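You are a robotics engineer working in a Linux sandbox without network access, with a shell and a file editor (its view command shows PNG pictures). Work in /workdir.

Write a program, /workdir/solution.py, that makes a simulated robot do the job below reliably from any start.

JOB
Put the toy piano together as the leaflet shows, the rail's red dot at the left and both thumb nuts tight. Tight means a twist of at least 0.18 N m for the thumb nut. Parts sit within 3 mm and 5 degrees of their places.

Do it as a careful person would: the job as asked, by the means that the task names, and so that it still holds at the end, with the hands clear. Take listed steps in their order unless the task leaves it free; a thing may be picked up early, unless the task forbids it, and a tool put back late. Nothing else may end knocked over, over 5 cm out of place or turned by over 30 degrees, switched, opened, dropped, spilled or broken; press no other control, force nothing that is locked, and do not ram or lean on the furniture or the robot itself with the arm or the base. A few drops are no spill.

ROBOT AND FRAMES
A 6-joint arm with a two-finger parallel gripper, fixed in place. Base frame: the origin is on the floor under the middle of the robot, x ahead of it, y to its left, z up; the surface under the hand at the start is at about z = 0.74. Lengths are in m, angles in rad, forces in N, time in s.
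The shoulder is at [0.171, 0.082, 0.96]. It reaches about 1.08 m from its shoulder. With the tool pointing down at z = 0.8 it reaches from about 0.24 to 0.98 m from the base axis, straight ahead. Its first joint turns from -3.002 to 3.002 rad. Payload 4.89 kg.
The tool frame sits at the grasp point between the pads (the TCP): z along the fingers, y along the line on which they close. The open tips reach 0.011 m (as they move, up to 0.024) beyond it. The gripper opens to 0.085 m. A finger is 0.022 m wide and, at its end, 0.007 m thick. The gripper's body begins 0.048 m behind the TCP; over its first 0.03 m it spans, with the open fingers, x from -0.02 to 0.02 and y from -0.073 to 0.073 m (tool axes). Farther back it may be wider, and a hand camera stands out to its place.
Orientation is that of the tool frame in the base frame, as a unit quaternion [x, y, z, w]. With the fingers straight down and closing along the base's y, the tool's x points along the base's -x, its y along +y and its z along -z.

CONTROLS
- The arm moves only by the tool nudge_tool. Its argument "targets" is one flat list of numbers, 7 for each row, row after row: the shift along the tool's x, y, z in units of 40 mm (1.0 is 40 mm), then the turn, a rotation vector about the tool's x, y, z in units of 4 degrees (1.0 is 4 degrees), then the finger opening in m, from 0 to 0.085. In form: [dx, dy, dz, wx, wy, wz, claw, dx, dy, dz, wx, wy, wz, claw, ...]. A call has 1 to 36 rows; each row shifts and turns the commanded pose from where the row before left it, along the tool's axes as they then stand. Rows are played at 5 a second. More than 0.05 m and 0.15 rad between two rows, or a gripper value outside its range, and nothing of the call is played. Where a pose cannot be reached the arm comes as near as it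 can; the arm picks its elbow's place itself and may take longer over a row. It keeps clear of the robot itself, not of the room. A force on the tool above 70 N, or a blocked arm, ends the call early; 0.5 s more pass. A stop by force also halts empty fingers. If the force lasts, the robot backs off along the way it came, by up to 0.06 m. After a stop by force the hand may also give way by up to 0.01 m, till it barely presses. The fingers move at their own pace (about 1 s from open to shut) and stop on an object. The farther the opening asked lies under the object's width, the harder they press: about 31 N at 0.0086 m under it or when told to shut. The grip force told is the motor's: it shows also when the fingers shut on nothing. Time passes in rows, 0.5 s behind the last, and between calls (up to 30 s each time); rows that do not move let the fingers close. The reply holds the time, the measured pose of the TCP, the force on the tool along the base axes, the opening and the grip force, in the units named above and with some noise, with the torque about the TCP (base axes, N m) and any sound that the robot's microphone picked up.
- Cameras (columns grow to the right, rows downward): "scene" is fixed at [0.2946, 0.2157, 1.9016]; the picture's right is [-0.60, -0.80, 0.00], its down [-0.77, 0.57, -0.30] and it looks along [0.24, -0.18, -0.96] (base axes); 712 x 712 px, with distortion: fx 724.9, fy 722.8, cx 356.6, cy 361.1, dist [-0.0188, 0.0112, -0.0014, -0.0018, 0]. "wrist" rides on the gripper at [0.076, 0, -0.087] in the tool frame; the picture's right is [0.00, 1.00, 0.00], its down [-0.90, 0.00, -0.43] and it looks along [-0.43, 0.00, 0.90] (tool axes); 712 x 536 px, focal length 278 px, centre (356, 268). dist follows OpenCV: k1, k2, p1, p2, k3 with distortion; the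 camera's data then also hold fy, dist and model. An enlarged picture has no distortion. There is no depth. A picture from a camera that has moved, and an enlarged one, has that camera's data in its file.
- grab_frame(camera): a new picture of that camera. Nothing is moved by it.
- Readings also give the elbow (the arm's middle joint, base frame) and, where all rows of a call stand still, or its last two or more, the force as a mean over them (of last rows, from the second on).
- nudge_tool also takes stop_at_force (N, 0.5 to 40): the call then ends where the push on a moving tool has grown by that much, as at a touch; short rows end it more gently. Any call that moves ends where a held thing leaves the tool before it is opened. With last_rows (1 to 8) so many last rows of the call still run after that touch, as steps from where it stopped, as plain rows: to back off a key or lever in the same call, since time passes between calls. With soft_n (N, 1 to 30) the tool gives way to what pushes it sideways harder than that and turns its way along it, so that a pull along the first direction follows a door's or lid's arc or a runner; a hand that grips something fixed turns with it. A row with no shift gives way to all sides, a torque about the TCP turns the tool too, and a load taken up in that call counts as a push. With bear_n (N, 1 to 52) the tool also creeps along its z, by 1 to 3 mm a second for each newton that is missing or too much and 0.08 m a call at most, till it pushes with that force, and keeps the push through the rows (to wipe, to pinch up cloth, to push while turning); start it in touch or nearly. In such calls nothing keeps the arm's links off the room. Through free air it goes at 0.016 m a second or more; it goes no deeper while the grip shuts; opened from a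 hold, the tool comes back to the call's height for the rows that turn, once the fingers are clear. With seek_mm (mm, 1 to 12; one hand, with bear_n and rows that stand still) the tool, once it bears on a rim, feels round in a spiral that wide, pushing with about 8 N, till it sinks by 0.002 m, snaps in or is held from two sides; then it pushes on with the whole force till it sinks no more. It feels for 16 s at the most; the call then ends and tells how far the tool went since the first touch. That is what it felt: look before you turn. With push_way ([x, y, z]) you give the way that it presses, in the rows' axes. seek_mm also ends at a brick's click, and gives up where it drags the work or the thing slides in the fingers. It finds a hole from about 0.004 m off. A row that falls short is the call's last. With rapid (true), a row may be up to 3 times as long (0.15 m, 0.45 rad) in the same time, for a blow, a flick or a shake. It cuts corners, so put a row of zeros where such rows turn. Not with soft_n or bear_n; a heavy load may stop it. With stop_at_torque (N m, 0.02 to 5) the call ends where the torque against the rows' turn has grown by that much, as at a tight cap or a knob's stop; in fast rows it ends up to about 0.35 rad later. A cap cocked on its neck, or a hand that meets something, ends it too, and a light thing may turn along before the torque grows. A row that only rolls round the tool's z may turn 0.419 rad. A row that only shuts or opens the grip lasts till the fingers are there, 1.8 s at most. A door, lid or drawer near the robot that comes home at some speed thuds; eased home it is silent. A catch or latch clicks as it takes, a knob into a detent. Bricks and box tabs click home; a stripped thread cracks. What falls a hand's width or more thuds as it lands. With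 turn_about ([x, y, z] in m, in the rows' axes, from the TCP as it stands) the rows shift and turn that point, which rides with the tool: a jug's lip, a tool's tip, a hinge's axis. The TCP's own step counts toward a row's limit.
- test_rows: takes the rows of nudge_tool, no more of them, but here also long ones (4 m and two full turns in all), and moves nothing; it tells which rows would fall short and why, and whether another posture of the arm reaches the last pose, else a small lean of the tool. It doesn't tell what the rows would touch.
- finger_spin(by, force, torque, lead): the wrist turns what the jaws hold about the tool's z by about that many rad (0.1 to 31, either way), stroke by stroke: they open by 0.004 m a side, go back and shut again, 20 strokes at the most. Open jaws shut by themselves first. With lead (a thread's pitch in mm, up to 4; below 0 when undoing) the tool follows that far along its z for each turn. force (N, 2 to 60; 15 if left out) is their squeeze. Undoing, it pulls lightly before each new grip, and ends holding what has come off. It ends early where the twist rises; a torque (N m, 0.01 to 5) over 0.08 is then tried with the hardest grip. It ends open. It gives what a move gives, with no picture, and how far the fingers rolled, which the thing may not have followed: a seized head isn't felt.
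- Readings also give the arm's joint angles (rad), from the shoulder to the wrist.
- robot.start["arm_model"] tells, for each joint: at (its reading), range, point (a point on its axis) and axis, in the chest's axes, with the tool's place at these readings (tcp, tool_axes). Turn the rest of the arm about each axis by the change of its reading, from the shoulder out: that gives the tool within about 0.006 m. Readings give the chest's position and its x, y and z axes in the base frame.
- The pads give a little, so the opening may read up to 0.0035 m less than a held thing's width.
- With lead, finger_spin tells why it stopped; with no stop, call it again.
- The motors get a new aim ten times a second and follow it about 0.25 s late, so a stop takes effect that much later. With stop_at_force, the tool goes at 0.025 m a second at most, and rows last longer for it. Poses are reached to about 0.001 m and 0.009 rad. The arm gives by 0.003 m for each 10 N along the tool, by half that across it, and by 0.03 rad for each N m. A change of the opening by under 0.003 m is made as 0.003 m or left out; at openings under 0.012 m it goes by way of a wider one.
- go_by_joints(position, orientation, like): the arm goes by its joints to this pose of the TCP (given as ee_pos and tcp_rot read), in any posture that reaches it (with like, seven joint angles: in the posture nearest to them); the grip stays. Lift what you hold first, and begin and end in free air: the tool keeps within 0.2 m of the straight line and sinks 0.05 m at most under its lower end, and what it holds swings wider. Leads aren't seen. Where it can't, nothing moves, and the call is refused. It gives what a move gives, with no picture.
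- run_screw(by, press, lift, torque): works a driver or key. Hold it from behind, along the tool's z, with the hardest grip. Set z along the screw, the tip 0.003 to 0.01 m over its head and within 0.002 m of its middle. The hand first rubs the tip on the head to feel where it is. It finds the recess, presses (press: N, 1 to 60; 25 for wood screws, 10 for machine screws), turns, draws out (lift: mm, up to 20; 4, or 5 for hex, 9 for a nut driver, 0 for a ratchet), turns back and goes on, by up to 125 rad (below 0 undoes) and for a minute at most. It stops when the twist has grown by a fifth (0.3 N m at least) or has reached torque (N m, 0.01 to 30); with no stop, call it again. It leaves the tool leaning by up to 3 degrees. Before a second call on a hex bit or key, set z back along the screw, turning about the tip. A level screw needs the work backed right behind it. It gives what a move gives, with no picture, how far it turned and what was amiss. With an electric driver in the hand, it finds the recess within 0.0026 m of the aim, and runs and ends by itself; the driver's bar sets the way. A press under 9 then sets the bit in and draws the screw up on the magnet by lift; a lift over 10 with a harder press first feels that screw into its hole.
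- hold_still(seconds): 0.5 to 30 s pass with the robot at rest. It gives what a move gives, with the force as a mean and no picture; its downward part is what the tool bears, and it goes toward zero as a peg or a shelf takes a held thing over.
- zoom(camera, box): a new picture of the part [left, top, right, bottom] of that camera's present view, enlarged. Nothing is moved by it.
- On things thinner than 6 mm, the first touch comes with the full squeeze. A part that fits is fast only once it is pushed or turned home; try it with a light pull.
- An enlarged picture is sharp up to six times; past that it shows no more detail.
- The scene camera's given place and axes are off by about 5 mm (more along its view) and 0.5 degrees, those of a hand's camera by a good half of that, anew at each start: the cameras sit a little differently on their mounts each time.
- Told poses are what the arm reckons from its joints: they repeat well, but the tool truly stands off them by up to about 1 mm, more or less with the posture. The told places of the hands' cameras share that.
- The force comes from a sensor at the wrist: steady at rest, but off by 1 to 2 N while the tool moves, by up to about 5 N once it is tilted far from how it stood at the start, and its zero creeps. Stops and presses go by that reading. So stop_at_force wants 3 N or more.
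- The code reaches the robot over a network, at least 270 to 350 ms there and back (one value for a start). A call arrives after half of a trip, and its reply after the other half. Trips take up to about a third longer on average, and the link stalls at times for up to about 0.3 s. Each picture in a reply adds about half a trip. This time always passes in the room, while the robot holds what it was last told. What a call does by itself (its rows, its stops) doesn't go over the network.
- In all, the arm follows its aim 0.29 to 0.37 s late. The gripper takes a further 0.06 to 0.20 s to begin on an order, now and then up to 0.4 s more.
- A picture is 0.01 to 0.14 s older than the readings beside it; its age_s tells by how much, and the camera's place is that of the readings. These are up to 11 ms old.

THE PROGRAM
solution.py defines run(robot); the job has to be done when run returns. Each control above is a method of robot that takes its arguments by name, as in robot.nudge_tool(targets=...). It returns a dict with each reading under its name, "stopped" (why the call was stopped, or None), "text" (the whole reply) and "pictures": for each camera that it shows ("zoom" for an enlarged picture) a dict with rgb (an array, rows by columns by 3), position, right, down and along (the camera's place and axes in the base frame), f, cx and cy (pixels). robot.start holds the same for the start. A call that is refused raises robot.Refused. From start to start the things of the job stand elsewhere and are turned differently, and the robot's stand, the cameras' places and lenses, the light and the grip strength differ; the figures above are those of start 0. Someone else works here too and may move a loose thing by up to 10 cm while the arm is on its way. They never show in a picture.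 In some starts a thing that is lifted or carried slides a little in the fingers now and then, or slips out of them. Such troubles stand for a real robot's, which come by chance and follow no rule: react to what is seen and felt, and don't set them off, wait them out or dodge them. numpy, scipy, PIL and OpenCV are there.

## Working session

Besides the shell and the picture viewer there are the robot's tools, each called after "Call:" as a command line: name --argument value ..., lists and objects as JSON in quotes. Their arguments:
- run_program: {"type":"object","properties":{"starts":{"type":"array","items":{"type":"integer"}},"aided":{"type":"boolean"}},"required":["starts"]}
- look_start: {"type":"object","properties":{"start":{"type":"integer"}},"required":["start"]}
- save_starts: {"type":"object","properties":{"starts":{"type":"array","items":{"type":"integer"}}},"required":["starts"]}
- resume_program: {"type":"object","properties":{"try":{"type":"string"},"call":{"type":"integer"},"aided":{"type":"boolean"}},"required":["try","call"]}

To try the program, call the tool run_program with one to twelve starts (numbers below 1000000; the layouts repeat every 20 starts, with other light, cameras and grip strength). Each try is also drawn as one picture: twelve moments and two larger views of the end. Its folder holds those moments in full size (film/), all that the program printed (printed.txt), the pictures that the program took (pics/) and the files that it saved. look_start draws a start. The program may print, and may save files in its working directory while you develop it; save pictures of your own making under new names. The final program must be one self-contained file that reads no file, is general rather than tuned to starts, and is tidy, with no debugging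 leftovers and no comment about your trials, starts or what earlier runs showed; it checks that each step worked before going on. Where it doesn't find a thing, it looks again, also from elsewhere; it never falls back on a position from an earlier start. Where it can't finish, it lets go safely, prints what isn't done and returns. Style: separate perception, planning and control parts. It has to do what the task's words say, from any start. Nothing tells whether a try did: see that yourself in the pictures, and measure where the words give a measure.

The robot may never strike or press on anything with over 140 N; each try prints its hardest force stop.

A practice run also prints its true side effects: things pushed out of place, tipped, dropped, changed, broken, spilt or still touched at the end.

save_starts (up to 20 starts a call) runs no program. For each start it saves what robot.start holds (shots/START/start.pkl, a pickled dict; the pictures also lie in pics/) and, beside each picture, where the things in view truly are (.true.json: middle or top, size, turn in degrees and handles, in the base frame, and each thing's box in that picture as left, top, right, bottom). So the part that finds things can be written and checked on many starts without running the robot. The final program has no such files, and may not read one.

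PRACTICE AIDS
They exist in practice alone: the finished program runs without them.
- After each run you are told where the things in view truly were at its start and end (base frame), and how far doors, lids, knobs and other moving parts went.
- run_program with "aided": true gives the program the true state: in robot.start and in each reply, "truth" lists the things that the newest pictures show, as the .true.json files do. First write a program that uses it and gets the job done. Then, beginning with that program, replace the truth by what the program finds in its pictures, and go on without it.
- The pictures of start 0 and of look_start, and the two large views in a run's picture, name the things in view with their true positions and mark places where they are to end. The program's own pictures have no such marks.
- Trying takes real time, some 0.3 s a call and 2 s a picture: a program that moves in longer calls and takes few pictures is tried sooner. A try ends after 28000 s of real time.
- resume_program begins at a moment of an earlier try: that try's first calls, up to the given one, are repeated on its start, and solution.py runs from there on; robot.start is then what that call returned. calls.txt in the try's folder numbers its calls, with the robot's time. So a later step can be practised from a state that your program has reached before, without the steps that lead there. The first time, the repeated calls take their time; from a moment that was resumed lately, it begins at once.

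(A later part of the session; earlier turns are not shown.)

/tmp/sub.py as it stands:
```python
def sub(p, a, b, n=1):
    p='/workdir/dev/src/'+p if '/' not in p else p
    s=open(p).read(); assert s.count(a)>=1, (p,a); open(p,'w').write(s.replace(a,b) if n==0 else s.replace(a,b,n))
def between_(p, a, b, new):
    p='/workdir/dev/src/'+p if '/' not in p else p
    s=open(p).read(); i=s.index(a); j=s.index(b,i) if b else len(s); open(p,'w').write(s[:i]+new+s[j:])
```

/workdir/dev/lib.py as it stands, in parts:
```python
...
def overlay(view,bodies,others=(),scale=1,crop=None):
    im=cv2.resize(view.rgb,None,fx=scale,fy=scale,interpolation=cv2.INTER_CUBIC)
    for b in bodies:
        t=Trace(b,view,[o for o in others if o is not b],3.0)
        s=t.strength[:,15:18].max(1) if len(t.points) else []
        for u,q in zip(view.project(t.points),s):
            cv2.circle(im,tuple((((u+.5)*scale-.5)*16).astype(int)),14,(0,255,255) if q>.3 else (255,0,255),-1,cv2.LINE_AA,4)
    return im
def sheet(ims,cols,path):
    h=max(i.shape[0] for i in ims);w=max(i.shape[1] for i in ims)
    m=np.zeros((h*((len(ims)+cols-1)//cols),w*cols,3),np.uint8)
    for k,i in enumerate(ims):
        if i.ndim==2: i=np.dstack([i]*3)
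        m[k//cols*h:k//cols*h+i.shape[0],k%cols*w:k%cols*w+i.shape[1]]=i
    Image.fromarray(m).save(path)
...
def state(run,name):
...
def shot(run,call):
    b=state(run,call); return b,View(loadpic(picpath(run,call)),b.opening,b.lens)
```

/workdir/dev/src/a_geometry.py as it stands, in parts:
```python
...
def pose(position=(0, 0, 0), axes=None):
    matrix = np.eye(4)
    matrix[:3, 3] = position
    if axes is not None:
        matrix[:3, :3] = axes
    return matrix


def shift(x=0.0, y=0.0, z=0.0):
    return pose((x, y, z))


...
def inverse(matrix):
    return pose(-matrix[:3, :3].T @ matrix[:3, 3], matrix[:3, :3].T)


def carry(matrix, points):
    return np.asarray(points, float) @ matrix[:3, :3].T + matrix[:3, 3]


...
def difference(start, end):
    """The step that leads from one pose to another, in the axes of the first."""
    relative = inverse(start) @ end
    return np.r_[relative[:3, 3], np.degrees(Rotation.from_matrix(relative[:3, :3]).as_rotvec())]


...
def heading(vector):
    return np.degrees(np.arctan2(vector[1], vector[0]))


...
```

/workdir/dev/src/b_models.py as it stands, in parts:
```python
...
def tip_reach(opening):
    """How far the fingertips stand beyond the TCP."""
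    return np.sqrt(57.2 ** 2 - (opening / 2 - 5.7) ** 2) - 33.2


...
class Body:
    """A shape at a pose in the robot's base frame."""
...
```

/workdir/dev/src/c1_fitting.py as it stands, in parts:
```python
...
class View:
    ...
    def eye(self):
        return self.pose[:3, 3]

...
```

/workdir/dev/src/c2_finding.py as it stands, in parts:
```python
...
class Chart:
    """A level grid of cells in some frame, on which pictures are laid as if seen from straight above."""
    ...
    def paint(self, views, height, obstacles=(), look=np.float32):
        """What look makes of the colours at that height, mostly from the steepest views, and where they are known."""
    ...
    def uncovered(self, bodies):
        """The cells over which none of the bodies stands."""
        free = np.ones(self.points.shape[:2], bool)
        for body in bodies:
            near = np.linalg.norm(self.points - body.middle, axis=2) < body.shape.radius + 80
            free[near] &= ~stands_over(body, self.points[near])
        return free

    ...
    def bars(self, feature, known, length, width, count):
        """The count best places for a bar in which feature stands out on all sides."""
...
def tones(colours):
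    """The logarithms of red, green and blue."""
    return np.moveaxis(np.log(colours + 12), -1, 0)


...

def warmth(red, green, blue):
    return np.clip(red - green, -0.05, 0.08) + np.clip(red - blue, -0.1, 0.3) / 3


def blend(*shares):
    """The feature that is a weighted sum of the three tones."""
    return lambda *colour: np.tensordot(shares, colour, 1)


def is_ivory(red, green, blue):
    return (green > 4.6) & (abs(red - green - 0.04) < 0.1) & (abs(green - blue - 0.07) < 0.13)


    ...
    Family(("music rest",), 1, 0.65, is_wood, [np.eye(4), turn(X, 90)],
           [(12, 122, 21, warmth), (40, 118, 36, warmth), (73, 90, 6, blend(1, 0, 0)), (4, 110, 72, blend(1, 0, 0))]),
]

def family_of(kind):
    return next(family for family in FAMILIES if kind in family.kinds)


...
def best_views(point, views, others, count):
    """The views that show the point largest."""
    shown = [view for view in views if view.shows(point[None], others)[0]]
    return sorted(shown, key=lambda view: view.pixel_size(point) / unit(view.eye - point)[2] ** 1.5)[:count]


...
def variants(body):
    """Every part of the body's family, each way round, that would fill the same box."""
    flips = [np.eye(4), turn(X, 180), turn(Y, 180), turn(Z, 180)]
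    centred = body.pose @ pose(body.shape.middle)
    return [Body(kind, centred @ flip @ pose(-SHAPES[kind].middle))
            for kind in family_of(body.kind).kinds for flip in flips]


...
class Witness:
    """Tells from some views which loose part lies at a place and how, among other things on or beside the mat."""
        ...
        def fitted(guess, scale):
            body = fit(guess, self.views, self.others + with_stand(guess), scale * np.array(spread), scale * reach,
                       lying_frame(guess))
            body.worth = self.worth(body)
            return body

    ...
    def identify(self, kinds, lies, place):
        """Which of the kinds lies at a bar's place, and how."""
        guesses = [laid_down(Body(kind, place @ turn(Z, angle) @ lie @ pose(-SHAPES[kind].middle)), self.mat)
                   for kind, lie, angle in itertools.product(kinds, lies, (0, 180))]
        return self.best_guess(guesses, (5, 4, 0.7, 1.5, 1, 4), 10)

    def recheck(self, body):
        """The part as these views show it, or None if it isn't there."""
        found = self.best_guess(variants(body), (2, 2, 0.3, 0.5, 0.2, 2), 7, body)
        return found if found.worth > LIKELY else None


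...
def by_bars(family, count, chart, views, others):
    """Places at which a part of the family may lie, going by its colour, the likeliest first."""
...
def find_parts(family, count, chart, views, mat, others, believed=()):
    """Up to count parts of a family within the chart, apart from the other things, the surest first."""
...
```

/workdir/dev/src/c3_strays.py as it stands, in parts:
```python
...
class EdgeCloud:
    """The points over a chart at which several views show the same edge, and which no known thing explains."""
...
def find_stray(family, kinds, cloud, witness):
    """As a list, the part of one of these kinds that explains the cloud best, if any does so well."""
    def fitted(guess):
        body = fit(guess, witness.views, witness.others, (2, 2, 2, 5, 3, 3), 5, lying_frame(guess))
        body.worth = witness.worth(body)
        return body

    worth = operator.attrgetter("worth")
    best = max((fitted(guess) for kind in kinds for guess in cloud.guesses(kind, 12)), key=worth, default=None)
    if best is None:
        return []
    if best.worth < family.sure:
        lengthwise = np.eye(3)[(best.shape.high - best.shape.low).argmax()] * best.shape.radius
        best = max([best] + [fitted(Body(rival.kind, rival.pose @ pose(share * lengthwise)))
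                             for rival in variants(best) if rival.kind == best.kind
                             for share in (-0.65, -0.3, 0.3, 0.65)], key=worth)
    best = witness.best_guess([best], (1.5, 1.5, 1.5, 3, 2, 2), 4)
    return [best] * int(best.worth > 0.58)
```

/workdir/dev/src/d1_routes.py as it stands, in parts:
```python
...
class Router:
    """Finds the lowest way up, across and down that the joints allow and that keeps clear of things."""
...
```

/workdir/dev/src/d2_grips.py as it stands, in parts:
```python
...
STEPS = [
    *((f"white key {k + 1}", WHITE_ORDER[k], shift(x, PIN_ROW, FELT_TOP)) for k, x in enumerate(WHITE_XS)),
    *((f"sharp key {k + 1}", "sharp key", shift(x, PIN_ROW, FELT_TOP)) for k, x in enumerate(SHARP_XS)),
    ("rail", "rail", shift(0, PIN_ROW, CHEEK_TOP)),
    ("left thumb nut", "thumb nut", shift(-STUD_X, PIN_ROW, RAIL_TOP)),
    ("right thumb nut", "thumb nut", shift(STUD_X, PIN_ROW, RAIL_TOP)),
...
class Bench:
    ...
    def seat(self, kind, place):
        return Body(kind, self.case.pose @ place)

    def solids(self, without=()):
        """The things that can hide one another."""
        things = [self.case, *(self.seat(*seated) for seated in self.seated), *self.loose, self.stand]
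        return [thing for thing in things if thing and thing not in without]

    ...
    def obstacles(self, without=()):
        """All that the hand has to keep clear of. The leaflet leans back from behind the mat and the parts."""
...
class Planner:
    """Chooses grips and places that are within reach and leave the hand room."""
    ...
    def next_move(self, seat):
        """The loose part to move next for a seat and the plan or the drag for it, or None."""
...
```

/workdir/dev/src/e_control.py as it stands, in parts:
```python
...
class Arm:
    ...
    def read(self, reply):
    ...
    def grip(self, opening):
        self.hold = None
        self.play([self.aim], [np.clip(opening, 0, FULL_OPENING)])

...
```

View /tmp/s.png

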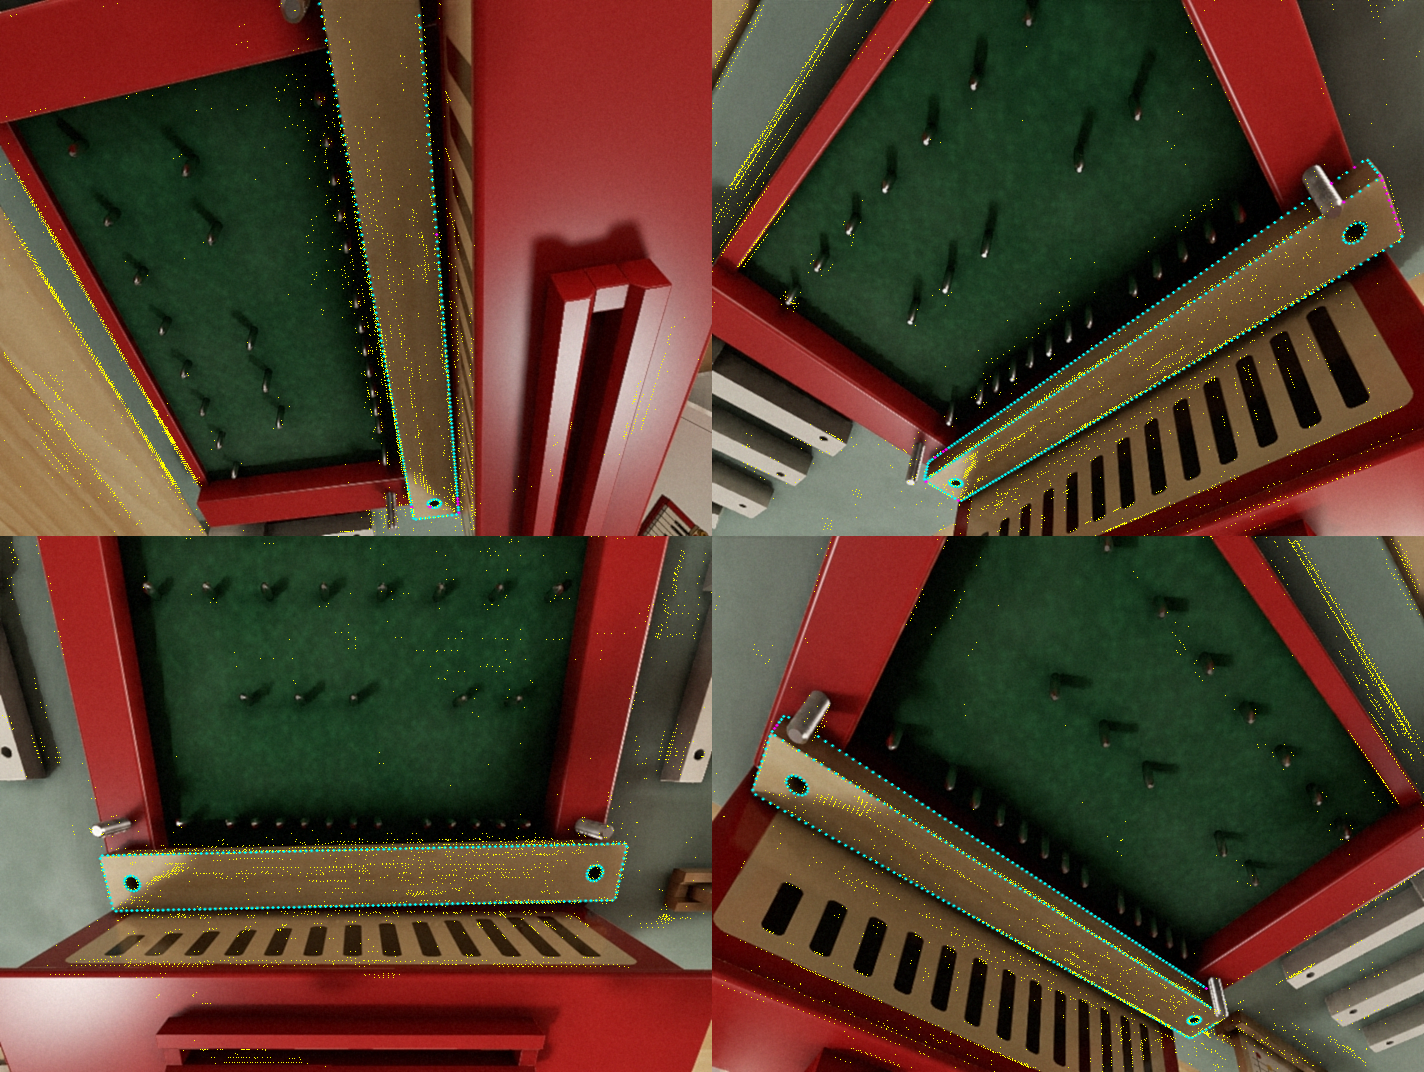

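View /tmp/f.png

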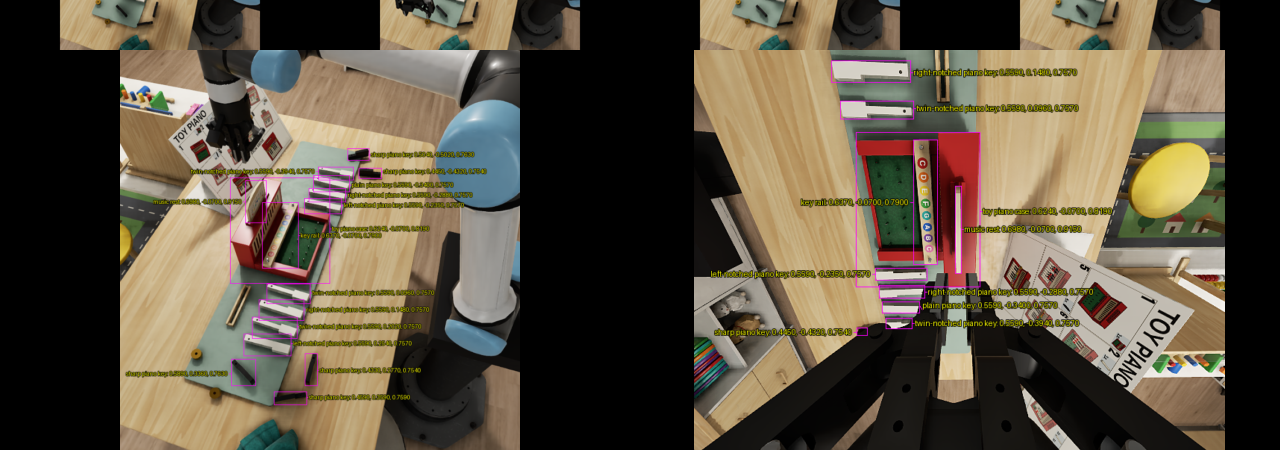

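```bash
cd /workdir && f() { grep -v STOP runs/041_start$1/notes.txt | sed -n "/== $2/,/$3/p" | grep -vE "found 0 of|found . of . (thumb|sharp)|piano 0|  still|  case" | cut -c1-150; echo -----; }; f 477 rail XXX; f 476 music XXX; f 470 music XXX; f 472 rail "== music"
```

```text
130 == rail
132 seen rail 0.88 [-0.01 0.18 0.26 0.02 -0.04 0.12] None 18.00
137 take False [-0.32 -0.00 -0.20 -0.00 0.09 -0.00] 0.10 [-0.20 0.30 0.30]
142 SETBACK-INJECT rail [253.1 72.4 250.3]
142 SETBACK the part was let go (test)
159 found 1 of 1 rail 0.75 [241.0 69.0 8.0] [-0.0 -0.0 -1.0]
183 found 1 of 1 rail 0.69 [240.0 70.0 8.0] [-0.0 0.0 -1.0]
183 found 3 of 3 twin- 0.79 [-272.0 -65.0 10.0] [0.0 -0.0 1.0] twin- 0.77 [324.0 -66.0 10.0] [-0.0 -0.0 1.0] right 0.74 [218.0 -66.0 10.0] [-0.0 -0.0 
193 found 1 of 1 rail 0.74 [241.0 70.0 8.0] [0.0 0.0 -1.0]
213 found 1 of 1 twin- 0.82 [324.0 -67.0 9.0] [0.0 0.0 1.0]
225 seen rail 0.74 [0.7 0.1 -0.0 -0.0 -0.1 -0.0] [1.0 -0.0 0.0] 18.00
229 take False [0.0 -0.0 -0.6 -0.0 -0.0 0.0] 0.10 [-0.6 1.7 0.9]
232   held 0.49 [0.04 0.01 0.02 0.06 -0.08 0.04] [1.2 -1.7 -0.3]
234   down [1.2 0.2 0.1 -0.0 0.0 -0.0] [1.2 -2.2 0.7]
237   lies rail 0.64 [0.4 -0.3 1.2 0.2 -0.6 -0.2]
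239 seen rail 0.88 [0.34 0.09 -0.28 -0.13 0.42 0.25] [-0.0 -0.0 1.0] 18.00
244 take False [0.16 -0.00 0.06 0.00 0.05 -0.00] 0.10 [-0.6 1.5 1.7]
247   held 0.90 [0.01 0.04 -0.01 -0.24 0.12 0.12] [0.3 -1.8 -0.5]
249   down [0.7 0.3 1.8 -0.0 -0.1 0.2] [0.7 -1.7 0.5]
252   lies rail 0.94 [0.2 0.7 0.5 -0.0 0.3 -0.2]
254 seen rail 0.96 [0.1 0.1 0.5 0.0 0.0 0.1] None 18.00
258 take False [-0.34 -0.00 0.19 -0.00 0.13 0.00] 0.10 [-1.2 0.0 1.3]
261   held 0.91 [0.5 0.0 -0.8 0.1 0.0 -0.2] [-1.1 -0.2 -0.3]
264   low [-0.2 0.8 20.5 -0.2 0.4 19.7] [-1.0 -0.1 1.3] [0.03 -0.14 0.04]
265   held 0.90 [0.07 -0.00 -0.05 0.00 0.02 0.00] [-1.0 -0.1 1.3]
265   verify [20.4 20.1]
268   check 0.91 [-0.1 -0.0 0.8 -0.3 0.3 -0.1]
268 == music rest
268 SETBACK there is no music rest that can be taken
299 found 4 of 4 right 0.80 [218.0 -66.0 9.0] [-0.0 -0.0 1.0] twin- 0.78 [-272.0 -64.0 8.0] [0.0 -0.0 1.0] plain 0.76 [269.0 -66.0 9.0] [0.0 0.0 1.0] 
339 SETBACK there is no music rest that can be taken
370 found 4 of 4 twin- 0.79 [323.0 -66.0 8.0] [0.0 0.0 1.0] right 0.79 [-220.0 -64.0 9.0] [-0.0 0.0 1.0] left- 0.79 [165.0 -66.0 9.0] [0.0 -0.0 1.0] r
410 SETBACK there is no music rest that can be taken
441 found 1 of 1 right 0.75 [218.0 -66.0 8.0] [-0.0 -0.0 1.0]
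471 found 1 of 1 music 0.83 [-240.0 50.0 38.0] [-0.0 -0.0 1.0]
473 seen music rest 0.80 [0.2 0.5 0.1 -0.0 -0.0 -0.1] None 18.00
477 take False [0.33 0.00 -0.33 -0.00 -0.20 0.00] 0.00 [-0.6 0.0 0.8]
479 SETBACK-INJECT music rest [-90.4 65.3 222.9]
479 SETBACK the part was let go (test)
496 found 1 of 1 music 0.77 [-212.0 13.0 19.0] [-0.0 -1.0 0.1]
498 seen music rest 0.80 [0.8 -0.2 -0.6 -0.1 -0.1 -179.9] [1.0 0.0 -0.0] 8.90
500 seen music rest 0.81 [0.15 0.08 0.02 0.01 -0.02 0.05] [-1.0 0.0 0.0] 8.90
504 take False [0.09 0.00 0.03 -0.00 -0.20 0.00] 0.00 [-0.4 2.8 1.0]
507   held 0.80 [-0.4 0.0 0.7 -0.1 0.6 0.1] [0.7 -1.3 1.1]
509   down [-1.7 0.6 -1.0 -0.0 0.1 -0.0] [1.1 -1.4 1.6]
512   lies music rest 0.83 [-1.0 0.3 -0.6 0.2 0.2 179.7]
514 seen music rest 0.74 [-0.1 0.8 0.1 -0.0 -0.0 0.3] [0.0 0.0 1.0] 18
518 take False [0.07 0.00 -0.09 -0.00 0.33 -0.00] 0.00 [-0.4 1.2 2.3]
521   held 0.71 [0.10 -0.01 0.00 -0.00 0.00 -0.03] [0.8 -1.2 0.5]
523   down [0.6 0.2 1.5 0.0 -0.1 -0.2] [1.0 -0.9 1.2]
526   lies music rest 0.74 [0.05 0.09 0.02 0.02 0.00 -0.08]
528 seen music rest 0.72 [0.19 0.17 0.04 -0.04 -0.01 0.18] None 18.00
532 take False [0.37 -0.00 -0.24 -0.00 0.00 -0.00] 0.00 [0.0 0.3 0.7]
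535   held 0.74 [1.8 0.0 -1.3 -0.1 3.8 -0.3] [-0.7 0.7 0.4]
540   low [0.5 0.5 2.7 0.5 0.3 3.5] [-0.6 2.5 3.0] [-0.12 0.11 0.00]
541   held 0.69 [0.04 -0.01 -0.00 0.04 0.00 -0.03] [-0.6 2.5 3.0]
541   verify [2.8 3.5]
544   check 0.70 [0.2 0.4 9.2 0.2 -0.5 0.0]
556   check again 0.69 [5.8 -0.4 4.1 -0.2 -4.5 0.1]
556 SETBACK the music rest isn't home
575 seen music rest 0.69 [-2.0 0.3 0.2 0.0 0.0 -0.2] None 18.00
579 take False [-0.1 -0.0 -0.6 0.0 0.1 -0.0] 0.00 [-0.7 0.7 0.5]
580   ease [0.00 -0.30 -0.10]
583   held 0.68 [-1.6 0.1 -0.6 -0.1 -0.6 -0.4] [-0.4 1.2 0.2]
591   low [-0.2 -0.1 1.7 -0.2 -0.6 2.0] [-0.7 0.8 0.3] [-0.13 -0.13 0.00]
592   held 0.74 [0.3 -0.0 -0.2 0.1 0.8 -0.1] [-0.7 0.8 0.3]
592   verify [2.4 1.4]
595   check 0.72 [0.5 0.3 3.5 0.5 -0.7 -0.2]
607   check again 0.74 [0.5 -0.5 0.3 0.2 0.4 -0.1]
-----
99 == music rest
101 seen music rest 0.86 [0.7 0.1 0.1 -0.0 -0.0 0.1] None 18.00
105 take False [-0.21 -0.00 0.20 -0.00 0.09 -0.00] -0.10 [-0.10 0.50 -0.10]
107 SETBACK-INJECT music rest [-148.9 59.2 223.3]
107 SETBACK the part was let go (test)
148 found 1 of 1 right 0.83 [-18.0 -158.0 1.0] [-1.0 -0.1 -0.0]
158 found 1 of 1 right 0.86 [-17.0 -158.0 1.0] [-1.0 -0.1 -0.0]
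168 SETBACK there is no music rest that can be taken
199 found 1 of 1 right 0.86 [-17.0 -157.0 1.0] [-1.0 -0.1 -0.0]
209 found 1 of 1 right 0.81 [-17.0 -158.0 1.0] [-1.0 -0.1 -0.0]
219 SETBACK there is no music rest that can be taken
250 found 1 of 1 right 0.80 [-17.0 -157.0 1.0] [-1.0 -0.1 -0.0]
260 found 1 of 1 right 0.83 [-17.0 -158.0 1.0] [-1.0 -0.1 -0.0]
290 found 1 of 1 music 0.81 [-262.0 44.0 43.0] [-0.1 0.2 1.0]
292 seen music rest 0.89 [0.24 0.37 0.07 0.02 -0.04 0.03] None 18.00
298 take False [0.35 0.00 0.15 0.00 -0.26 -0.00] -0.10 [-0.9 1.1 -0.1]
301   held 0.82 [0.8 0.1 -0.7 -0.1 -0.5 -0.1] [0.1 0.9 -1.0]
304   low [0.5 0.2 1.6 0.5 0.0 1.8] [0.7 1.6 -1.2] [-0.05 -0.05 0.01]
305   held 0.84 [0.4 -0.0 -0.4 0.1 0.6 -0.0] [0.7 1.6 -1.2]
305   verify [2.4 1.5]
308   check 0.84 [-0.3 0.3 1.6 0.0 0.3 -0.1]
-----
189 == music rest
191 seen music rest 0.86 [-0.6 0.0 0.0 0.1 0.0 -0.4] None 18.00
195 take False [-0.22 0.00 0.34 0.00 -0.18 -0.00] 0.00 [0.2 -0.9 -0.3]
197 SETBACK-INJECT music rest [-31.5 69.8 224.1]
197 SETBACK the part was let go (test)
238 found 2 of 2 plain 0.80 [271.0 -64.0 10.0] [0.0 -0.0 1.0] twin- 0.79 [324.0 -63.0 9.0] [-0.0 -0.0 1.0]
268 SETBACK there is no music rest that can be taken
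299 found 6 of 6 twin- 0.79 [325.0 -64.0 9.0] [-0.0 -0.0 1.0] right 0.77 [-217.0 -66.0 8.0] [0.0 0.0 1.0] plain 0.76 [272.0 -64.0 8.0] [0.0 -0.0 1.0] 
299 found 1 of 1 music 0.73 [-295.0 145.0 -1.0] [0.1 -1.0 0.0]
379 found 1 of 1 music 0.73 [-296.0 144.0 -1.0] [0.1 -1.0 0.0]
381 seen music rest 0.86 [0.7 -0.3 0.4 -0.3 -0.0 -0.0] [1.0 0.0 0.0] 8.90
385 take False [-0.3 0.0 0.6 0.0 0.1 0.0] -0.20 [0.4 -1.4 1.2]
389   held 0.91 [0.3 0.0 0.7 0.1 -0.5 0.1] [-0.5 -3.6 -1.0]
391   down [0.6 0.4 0.1 0.3 -0.0 -0.0] [-0.5 -3.7 -0.2]
394   lies music rest 0.80 [0.2 -0.3 -0.3 -0.1 -1.2 -180.0]
396 seen music rest 0.74 [-0.0 -0.8 0.3 -0.7 0.0 -0.1] [0.0 0.0 1.0] 18
400 take False [0.42 -0.00 -0.40 -0.00 -0.08 -0.00] 0.00 [-0.1 -0.1 -1.7]
403   held 0.79 [0.3 0.2 0.0 -0.2 0.6 0.5] [0.0 -4.3 0.0]
405   down [0.44 -0.06 0.06 -0.43 -0.24 -0.08] [-0.1 -4.3 -0.2]
408   lies music rest 0.79 [0.02 -0.26 0.06 0.03 0.02 -0.19]
410 seen music rest 0.79 [0.09 -0.10 0.08 -0.03 -0.03 0.10] None 18.00
414 take False [-0.1 -0.0 0.5 -0.0 0.2 -0.0] 0.00 [-0.2 -1.5 -0.2]
417   held 0.81 [0.18 0.04 -0.18 0.19 -0.30 0.07] [-0.2 -1.2 -0.1]
421   low [0.3 0.1 2.2 0.3 0.8 2.3] [-0.3 -1.2 0.0] [0.17 -0.03 0.02]
422   held 0.76 [0.10 -0.03 -0.18 0.25 0.48 0.13] [-0.3 -1.2 0.0]
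422   verify [2.4 1.5]
425   check 0.88 [-0.1 0.2 0.8 -0.2 -0.1 -0.1]
-----
56 == rail
59 seen rail 0.97 [0.04 -0.01 0.18 0.01 0.36 0.00] None 18.00
63 take False [-0.22 0.00 0.35 -0.00 0.07 -0.00] 0.20 [-0.3 -0.9 0.3]
68 SETBACK-INJECT rail [445.5 20.8 181.1]
68 SETBACK the part was let go (test)
109 found 1 of 1 rail 0.75 [439.0 23.0 8.0] [0.0 -0.0 -1.0]
109 found 1 of 1 twin- 0.77 [321.0 -170.0 6.0] [-0.0 -0.1 1.0]
119 found 1 of 1 rail 0.76 [439.0 23.0 8.0] [0.0 -0.0 -1.0]
142 seen rail 0.78 [-0.8 0.0 0.1 -0.0 -0.1 -0.0] [-1.0 -0.0 0.0] 18.00
146 take False [-0.14 -0.00 -0.09 0.00 -0.04 -0.00] 0.20 [-1.8 0.8 -0.2]
148 SETBACK the part slipped out of the fingers
165 found 1 of 1 rail 0.79 [436.0 23.0 8.0] [0.0 -0.0 -1.0]
167 seen rail 0.71 [1.6 0.2 0.3 -0.1 -0.2 -0.1] [1.0 -0.0 -0.0] 18.00
171 take False [0.2 0.0 -0.6 0.0 -0.2 0.0] 0.20 [-1.5 1.6 -0.2]
174   held 0.78 [1.1 0.1 2.0 -0.4 0.5 0.4] [1.3 -0.5 0.4]
176   down [1.8 -0.1 -0.1 0.2 0.2 0.0] [1.1 0.6 1.0]
179   lies rail 0.65 [0.4 -0.3 1.5 0.6 -0.6 -0.1]
186 SETBACK couldn't get hold of a rail
211 found 1 of 1 rail 0.68 [111.0 -202.0 111.0] [1.0 -0.0 0.0]
235 found 1 of 1 rail 0.83 [111.0 -202.0 111.0] [1.0 0.0 -0.0]
245 found 1 of 1 rail 0.67 [111.0 -202.0 111.0] [-1.0 0.0 0.0]
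259 seen rail 0.82 [-0.22 -0.26 -0.06 -0.12 0.26 -0.13] [0.0 -0.0 1.0] 18.00
263 take False [0.33 -0.00 -0.07 -0.00 -0.03 -0.00] 0.20 [-1.0 0.1 -0.1]
266   held 0.85 [0.27 0.01 0.01 -0.07 0.14 0.02] [0.20 0.40 0.10]
268   down [0.5 0.3 1.3 -0.2 -0.2 -0.1] [0.1 0.8 0.4]
271   lies rail 0.89 [0.8 0.5 0.5 0.0 -0.2 -0.2]
273 seen rail 0.95 [-0.4 0.2 1.0 0.0 0.4 -0.1] None 18.00
277 take False [-0.13 0.00 0.05 0.00 0.02 -0.00] 0.20 [0.30 -0.10 -0.10]
280   held 0.84 [0.25 -0.00 -0.15 -0.00 -0.32 0.06] [-0.6 0.2 -0.6]
288   low [0.0 0.6 20.5 0.0 0.6 19.2] [0.6 -1.2 0.1] [0.04 -0.03 0.11]
289   held 0.86 [0.3 -0.0 -0.7 -0.2 0.2 0.1] [0.6 -1.2 0.1]
289   verify [20.9 20.3]
292   check 0.93 [-0.0 -0.5 1.2 -0.7 0.3 -0.4]
292 == music rest
-----
```

```bash
cd /workdir/dev && sed -n '1,/== rail/p' ../runs/041_start477/notes.txt | cut -c1-170; for d in ../runs/039_* ../runs/04[01]_*; do echo -n "$(basename $d | cut -c10-):$(grep -m1 '==' $d/notes.txt | cut -d' ' -f1):$(grep -m1 -o 'music [0-9.]*' $d/notes.txt | cut -d' ' -f2) "; done; cat > /tmp/t477.py <<'E'
import sys; sys.path.insert(0,'/workdir/dev')
from lib import *
run='041_start477'; d='/workdir/runs/'+run
b=state(run,'survey'); calls=sorted(int(os.path.basename(f)[5:-4]) for f in glob.glob(d+'/shot_*.pkl'))[5:17]
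vs=[shot(run,c)[1] for c in calls]
true=Body('music rest',b.case.pose@shift(-240,50,0.5))
near=best_views(true.middle-28*Z,vs,b.solids(),3)
W=Witness(near,b.solids(),b.mat); f=W.recheck(true); print(f and (f.worth,difference(true.pose,f.pose)))
chart=Chart(b.case.pose, (-580, 580), (-340, 170), 1.5)
for k,(p,_) in enumerate(by_bars(family_of('music rest'),8,chart,vs,b.solids())):
    q=inverse(b.case.pose)@p
    if np.linalg.norm(q[:2,3]-(-240,50))<80: print(k,q[:2,3],heading(q[:3,0]), W.identify(('music rest',),family_of('music rest').lies,p).worth)
sheet([overlay(v,[true],b.solids()) for v in near],3,'/tmp/s.png')
E
python3 /tmp/t477.py
```

```text
12 case 0.69 [2.5 2.9 -3.8 -0.0 0.4 -0.0]
36 found 1 of 1 rail 0.77 [324.0 76.0 8.0] [-0.0 -0.0 1.0]
36 found 8 of 8 right 0.80 [218.0 -66.0 9.0] [-0.0 -0.0 1.0] twin- 0.76 [324.0 -66.0 10.0] [0.0 0.0 1.0] twin- 0.74 [-271.0 -64.0 9.0] [0.0 0.0 1.0]
36 found 5 of 5
36 found 2 of 2
36 found 0 of 1
46 found 0 of 1
56 found 0 of 1
66 found 0 of 1
90 found 4 of 4 twin- 0.79 [-167.0 -65.0 10.0] [-0.0 0.0 1.0] twin- 0.78 [-272.0 -65.0 9.0] [0.0 0.0 1.0] twin- 0.77 [323.0 -66.0 9.0] [0.0 0.0 1.0] right 0.77 [-220.0 -6
90 found 0 of 1
100 found 0 of 1
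110 found 0 of 1
120 found 1 of 1 twin- 0.82 [324.0 -66.0 9.0] [-0.0 -0.0 1.0]
120 found 0 of 1
130 found 0 of 1
130 == rail
440:36:0.88 441:36:0.88 442:46:0.90 443:36:0.83 444:36:0.84 445:46:0.80 446:36:0.93 447:46:0.84 448:66:0.82 449:36:0.85 455:56:0.90 456:56:0.81 450:46:0.88 451:36:0.81 452:46:0.82 453:36:0.85 454:46:0.91 457:36:0.81 458:176:0.72 459:60:0.86 460:36:0.83 461:46:0.88 462:46:0.85 463:166:0.76 470:76:0.84 471:36:0.84 472:56:0.81 473:36:0.92 474:46:0.90 475:56:0.90 476:56:0.89 477:130: 478:46:0.89 479:46:0.89 (np.float64(0.7884731712429506), array([-0.35,  0.06,  0.25, -0.23,  0.02,  0.  ]))
```

View /tmp/s.png

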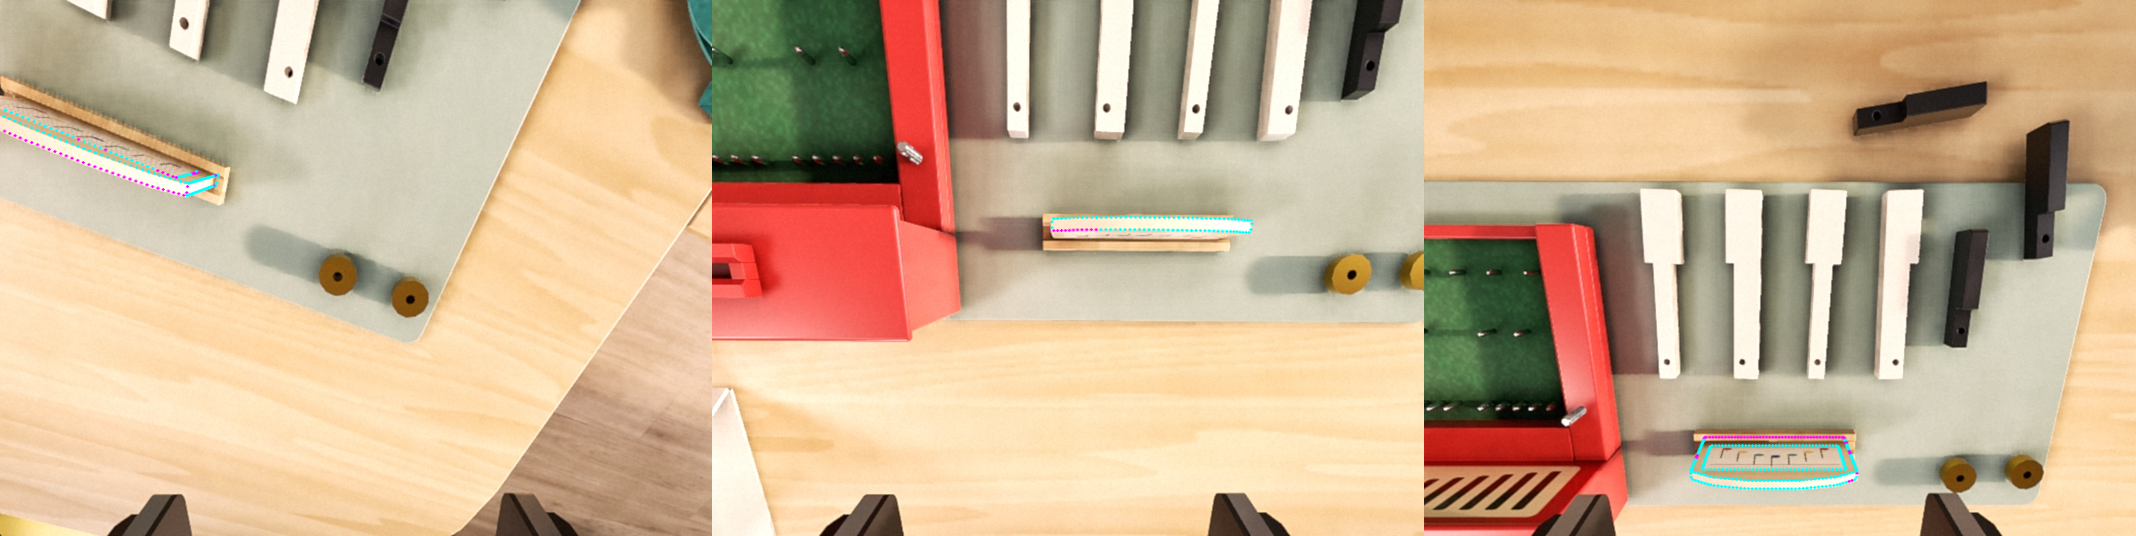

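```bash
cd /workdir/dev && cat > /tmp/rests.py <<'E'
import sys; sys.path.insert(0,'/workdir/dev')
from lib import *
from multiprocessing import Pool
def warm2(r,g,b): return np.clip(r-g-np.median(r-g),-0.15,0.08)
def warm3(r,g,b): return np.clip(r-b,0,0.6)
def pale(r,g,b): return r-3*np.maximum(0,np.abs(r-g-0.08)-0.12)
BARS=list(family_of('music rest').bars)+[(12,122,21,warm3),(74,70,6,blend(1,0,0)),(72,100,8,pale),(11,122,21,blend(1,-1,0))]
def one(d):
    run=os.path.basename(d)
    b=state(run,'survey'); calls=sorted(int(os.path.basename(f)[5:-4]) for f in glob.glob(d+'/shot_*.pkl'))
    calls=[c for c in calls if 12<c<=36]
    vs=[shot(run,c)[1] for c in calls]
    for v in vs: v.lens=b.lens
    r=[x for x in b.loose if x.kind=='music rest']
    at=r[0].middle if r else carry(b.case.pose,(-240,50,38))
    b.loose=[x for x in b.loose if x not in r]; b.stand=None
    chart=Chart(b.case.pose, (-580, 580), (-340, 170), 1.5); others=b.solids(); out=[]
    for height,length,width,feature in BARS:
        colours,known=chart.paint(vs,height,[b.case]); known&=chart.uncovered(others)
        ps=chart.bars(feature(*tones(colours)),known,length,width,30)
        hit=[k for k,p in enumerate(ps) if np.linalg.norm((p[:3,3]-at)[:2])<14 and abs(p[:3,0]@b.case.pose[:3,0])>.98]
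        out.append(hit[0] if hit else -1)
    return run[-3:]+' '+' '.join(f'{k:3d}' for k in out)
with Pool(8) as p: R=p.map(one,sorted(glob.glob('/workdir/runs/039_*')+glob.glob('/workdir/runs/04[01]_*')))
for k in range(0,len(R),2): print('   |   '.join(R[k:k+2]))
E
OMP_NUM_THREADS=1 OPENBLAS_NUM_THREADS=1 python3 /tmp/rests.py
```

```text
440   0   0   1  -1   0  -1  26  10   |   441   0   0   4  -1   0  -1  -1   7
442   0   0   4  -1   1  -1  -1  -1   |   443   0   0   1  -1   0  -1  -1   7
444   0   0   2  -1   0  -1  26  13   |   445   0   0  16  -1   0  -1  -1   9
446   0   0   1  -1   0  -1   9   3   |   447   0   0  -1  -1   0  -1  -1   8
448  -1  -1   2  -1  -1  -1  -1  -1   |   449   0   0   1  -1   0  -1  25  14
455   0   0   1  -1   0  -1  23   2   |   456   0   0   1  -1   0  -1  18   8
450   0   0   1  -1   0  -1  17   9   |   451   0   0   2  -1   0  -1  -1   8
452   0   0  14  -1   0  -1  -1  12   |   453   0   0   2  -1   0  -1  -1  13
454   0   0   1  -1   0  -1  23   5   |   457   0   0   1  -1   0  -1   8   4
458   0   0   2  -1   0  -1  17   5   |   459   0   0  -1  -1   0  -1  10  11
460   0  -1   2  -1   0  -1  -1   6   |   461   0   0   3  -1   0  -1  -1   7
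462   0   0   1  -1   0  -1  17   3   |   463   0   0   2  -1   0  -1  22   4
470   0   0   2  -1   0  -1  28   5   |   471   1   0  -1  -1   0  -1  -1   9
472   0   0   6  -1   0  -1  29   9   |   473   0   0   1  -1   0  -1   7   8
474   0   0  -1  -1   0  -1  -1   9   |   475   0   0   1  -1   0  -1  -1  12
476   0   0   2  -1   0  -1  18   7   |   477  16  -1  -1  -1   4  -1  -1  -1
478   0   0   1  -1   0  -1  28   5   |   479   0   0   4  -1   0  -1  -1  12
```

```bash
cd /workdir/dev && python3 - <<'E'
s=open('/tmp/rests.py').read()
i=s.index('def warm2'); j=s.index('def one')
s=s[:i]+'''
def wb(r,g,b): return sum(np.clip(h-np.percentile(h,20),0,top)/top for h,top in ((r-g,.15),(r-b,.4)))
def loc(r,g,b): return sum(np.clip(h-cv2.blur(h,(41,41)),-top,top)/top for h,top in ((r-g,.07),(r-b,.18)))
def wb2(r,g,b): return sum(np.clip(h-np.percentile(h,20),0,top)/top for h,top in ((r-g,.1),(r-b,.25)))
BARS=[(12,122,21,wb),(40,118,36,wb),(12,122,21,wb2),(40,118,36,wb2),(12,122,21,loc),(40,118,36,loc)]
'''+s[j:]
open('/tmp/rests2.py','w').write(s)
E
OMP_NUM_THREADS=1 OPENBLAS_NUM_THREADS=1 python3 /tmp/rests2.py
```

```text
440   0   0   0   0   0  -1   |   441   0   0   0   0   0   1
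442   0   0   0   0   3  -1   |   443   0   0   0   0   0   3
444   0   0   0   0   0   0   |   445   0   0   0   0   0   6
446   0   0   0   0   0   2   |   447   0   0   0   0   0   0
448  -1  -1  -1  -1   0   3   |   449   0   0   0   0   0   0
455   0   0   0   0   0   1   |   456   0   0   0   0   0   0
450   0   0   0   0   0   2   |   451   0   0   0   0   0  -1
452   0   0   0   0   0   3   |   453   0   0   0   0   0   0
454   0   0   0   0   0   0   |   457   0   0   0   0   0   0
458   0   0   0   0   0   0   |   459   0   0   0   0   0  -1
460   0   0   0   0   0  -1   |   461   0   0   0   0   0   0
462   0   0   0   0   0   2   |   463   0   0   0   0   0   2
470   0   0   0   0   0   2   |   471   0   0   2   0   1  -1
472   0   0   0   0   0   1   |   473   0   0   0   0   0   0
474   0   0   0   0   0   0   |   475   0   0   5   0   0   2
476   0   0   0   0   0   0   |   477   3   2   4  -1   7  10
478   0   0   0   0   0   0   |   479   0   0   0   0   0  -1
```

```bash
cd /workdir/dev && cat > /tmp/e4.py <<'E'
exec(open('/tmp/sub.py').read())
between_('c2_finding.py','def warmth(','def blend(','''def warmth(red, green, blue):
    """How much warmer than the cool parts of the chart, whatever the colour cast."""
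    return sum(np.clip((hue - np.percentile(hue, 20)) / full, 0, 1)
               for hue, full in ((red - green, 0.15), (red - blue, 0.4)))


def local_warmth(red, green, blue):
    return sum(np.clip((hue - cv2.blur(hue, (41, 41))) / full, -1, 1)
               for hue, full in ((red - green, 0.07), (red - blue, 0.18)))


''')
sub('c2_finding.py','''           [(12, 122, 21, warmth), (40, 118, 36, warmth), (73, 90, 6, blend(1, 0, 0)), (4, 110, 72, blend(1, 0, 0))]),
''','''           [(12, 122, 21, warmth), (40, 118, 36, warmth), (12, 122, 21, local_warmth),
            (73, 90, 6, blend(1, 0, 0)), (4, 110, 72, blend(1, 0, 0))]),
''')
sub('c3_strays.py','''        lengthwise = np.eye(3)[(best.shape.high - best.shape.low).argmax()] * best.shape.radius
        best = max([best] + [fitted(Body(rival.kind, rival.pose @ pose(share * lengthwise)))
                             for rival in variants(best) if rival.kind == best.kind
                             for share in (-0.65, -0.3, 0.3, 0.65)], key=worth)
''','''        lengthwise, reach = np.eye(3)[(best.shape.high - best.shape.low).argmax()], 0.65 * best.shape.radius
        best = max([best] + [fitted(Body(rival.kind, rival.pose @ pose(slide * lengthwise)))
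                             for rival in variants(best) if rival.kind == best.kind
                             for slide in np.arange(-reach, reach + 4, 7)], key=worth)
''')
E
python3 /tmp/e4.py; cat > /tmp/t475b.py <<'E'
import sys; sys.path.insert(0,'/workdir/dev')
from lib import *
run='041_start475'
b=state(run,82); views=[shot(run,c)[1] for c in (74,76,78,80,82)]
fam=family_of('rail')
g=b.case.pose@shift(-1.6,10.2); span=(-180,180); chart=Chart(g,span,span,1.5)
W=Witness(views,b.solids(),b.mat); t=time.time()
cloud=EdgeCloud(chart,150,views,[x for x in b.obstacles() if x.kind!='leaflet'],fam.hue)
r=find_stray(fam,['rail'],cloud,W)[0]; print(r.worth,carry(inverse(b.case.pose),r.middle),r.pose[2,:3],time.time()-t)
b.loose.append(r); P=Planner(Router(b.kin),b); seat=b.seat('rail',STEPS[13][2])
for _ in range(6):
    t=time.time(); m=P.next_move(seat)
    if m is None: print('NONE',time.time()-t); break
    part,plan=m; b.loose.remove(part)
    if isinstance(plan,Drag): print('drag',b.case.pose[:3,:3].T@plan.way,time.time()-t); n=Body(part.kind,pose(plan.way)@part.pose); n.worth=.8; b.loose.append(n); continue
    if plan.spot is None: print('ok'); break
    print(part.kind,plan.grip.rough,carry(plan.grip.tool,(0,0,tip_reach(plan.grip.width))),plan.spot.pose[2,:3],time.time()-t); plan.spot.worth=.9; b.loose.append(plan.spot)
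for run in ('041_start477','039_start448'):
    d='/workdir/runs/'+run; b=state(run,'survey'); vs=[shot(run,c)[1] for c in sorted(int(os.path.basename(f)[5:-4]) for f in glob.glob(d+'/shot_*.pkl')) if 12<c<=36]
    b.loose=[x for x in b.loose if x.kind!='music rest']; b.stand=None
    print([(x.worth,carry(inverse(b.case.pose),x.middle)) for x in find_parts(family_of('music rest'),1,Chart(b.case.pose,(-580,580),(-340,170),1.5),vs,b.mat,b.solids())])
E
python3 /tmp/t475b.py
```

```text
0.7633000828834963 [-4.25 34.36 41.67] [ 0.    0.01 -1.  ] 51.545841217041016
twin-notched key False [  0.   -42.82   2.64] [-0. -0.  1.] 7.41276216506958
left-notched key False [  2.8  -42.82   2.64] [-0. -0.  1.] 6.986744403839111
rail True [110.43  -0.03   9.81] [ 0.    0.01 -1.  ] 20.87069535255432
rail False [0.   0.   3.46] [1. 0. 0.] 0.976182222366333
rail False [ 0.    0.   10.34] [ 0. -0.  1.] 0.285053014755249
ok
[(np.float64(0.7936178869395626), array([-240.36,   50.11,   39.13]))]
[(np.float64(0.8000835919813535), array([-239.14,   48.46,   38.55]))]
```

```bash
cd /workdir/dev && cp -r src ../backup/src_11 && python3 finalize.py && wc /workdir/solution.py && sed -n 1,80p /workdir/solution.py && grep -n "devtools\|x10\|inject" /workdir/solution.py
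```

```text
unused local darkness blue
unused local darkness red
unused local is_black blue
unused local is_wood blue
unused def run
undefined set()
2397 lines
  2396  14158 118896 /workdir/solution.py
"""Puts the toy piano together: eight white keys, five sharps, the rail, two thumb nuts and the music rest.

Perception fits edge models of the kit to pictures from the hand's camera.
Planning chooses grips, places and routes that are within reach and keep clear of things.
Control plays poses as rows of nudge_tool and watches the force and the grip.
The job, at the end of the file, goes through the leaflet's steps and checks each one.
"""

import collections
import copy
import functools
import itertools
import operator
import time

import cv2
import numpy as np
from scipy import ndimage
from scipy.spatial import ConvexHull
from scipy.spatial.transform import Rotation

# =============================================================================
# Geometry. Lengths are in mm, angles in degrees, poses are 4 x 4 matrices.
# =============================================================================

X, Y, Z = np.eye(3)


def pose(position=(0, 0, 0), axes=None):
    matrix = np.eye(4)
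    matrix[:3, 3] = position
    if axes is not None:
        matrix[:3, :3] = axes
    return matrix


def shift(x=0.0, y=0.0, z=0.0):
    return pose((x, y, z))


def turn(axis, degrees):
    return pose(axes=Rotation.from_rotvec(np.radians(degrees) * np.asarray(axis, float)).as_matrix())


def inverse(matrix):
    return pose(-matrix[:3, :3].T @ matrix[:3, 3], matrix[:3, :3].T)


def carry(matrix, points):
    return np.asarray(points, float) @ matrix[:3, :3].T + matrix[:3, 3]


def step(vector):
    """The pose for a shift (first three numbers) and a rotation vector (last three)."""
    return pose(vector[:3], Rotation.from_rotvec(np.radians(vector[3:])).as_matrix())


def difference(start, end):
    """The step that leads from one pose to another, in the axes of the first."""
    relative = inverse(start) @ end
    return np.r_[relative[:3, 3], np.degrees(Rotation.from_matrix(relative[:3, :3]).as_rotvec())]


def nearest_rotation(matrix):
    left, _, right = np.linalg.svd(matrix)
    return left @ right


def unit(vector):
    return vector / np.linalg.norm(vector, axis=-1, keepdims=True)


def heading(vector):
    return np.degrees(np.arctan2(vector[1], vector[0]))


def wrapped(degrees):
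    return (degrees + 180) % 360 - 180
```

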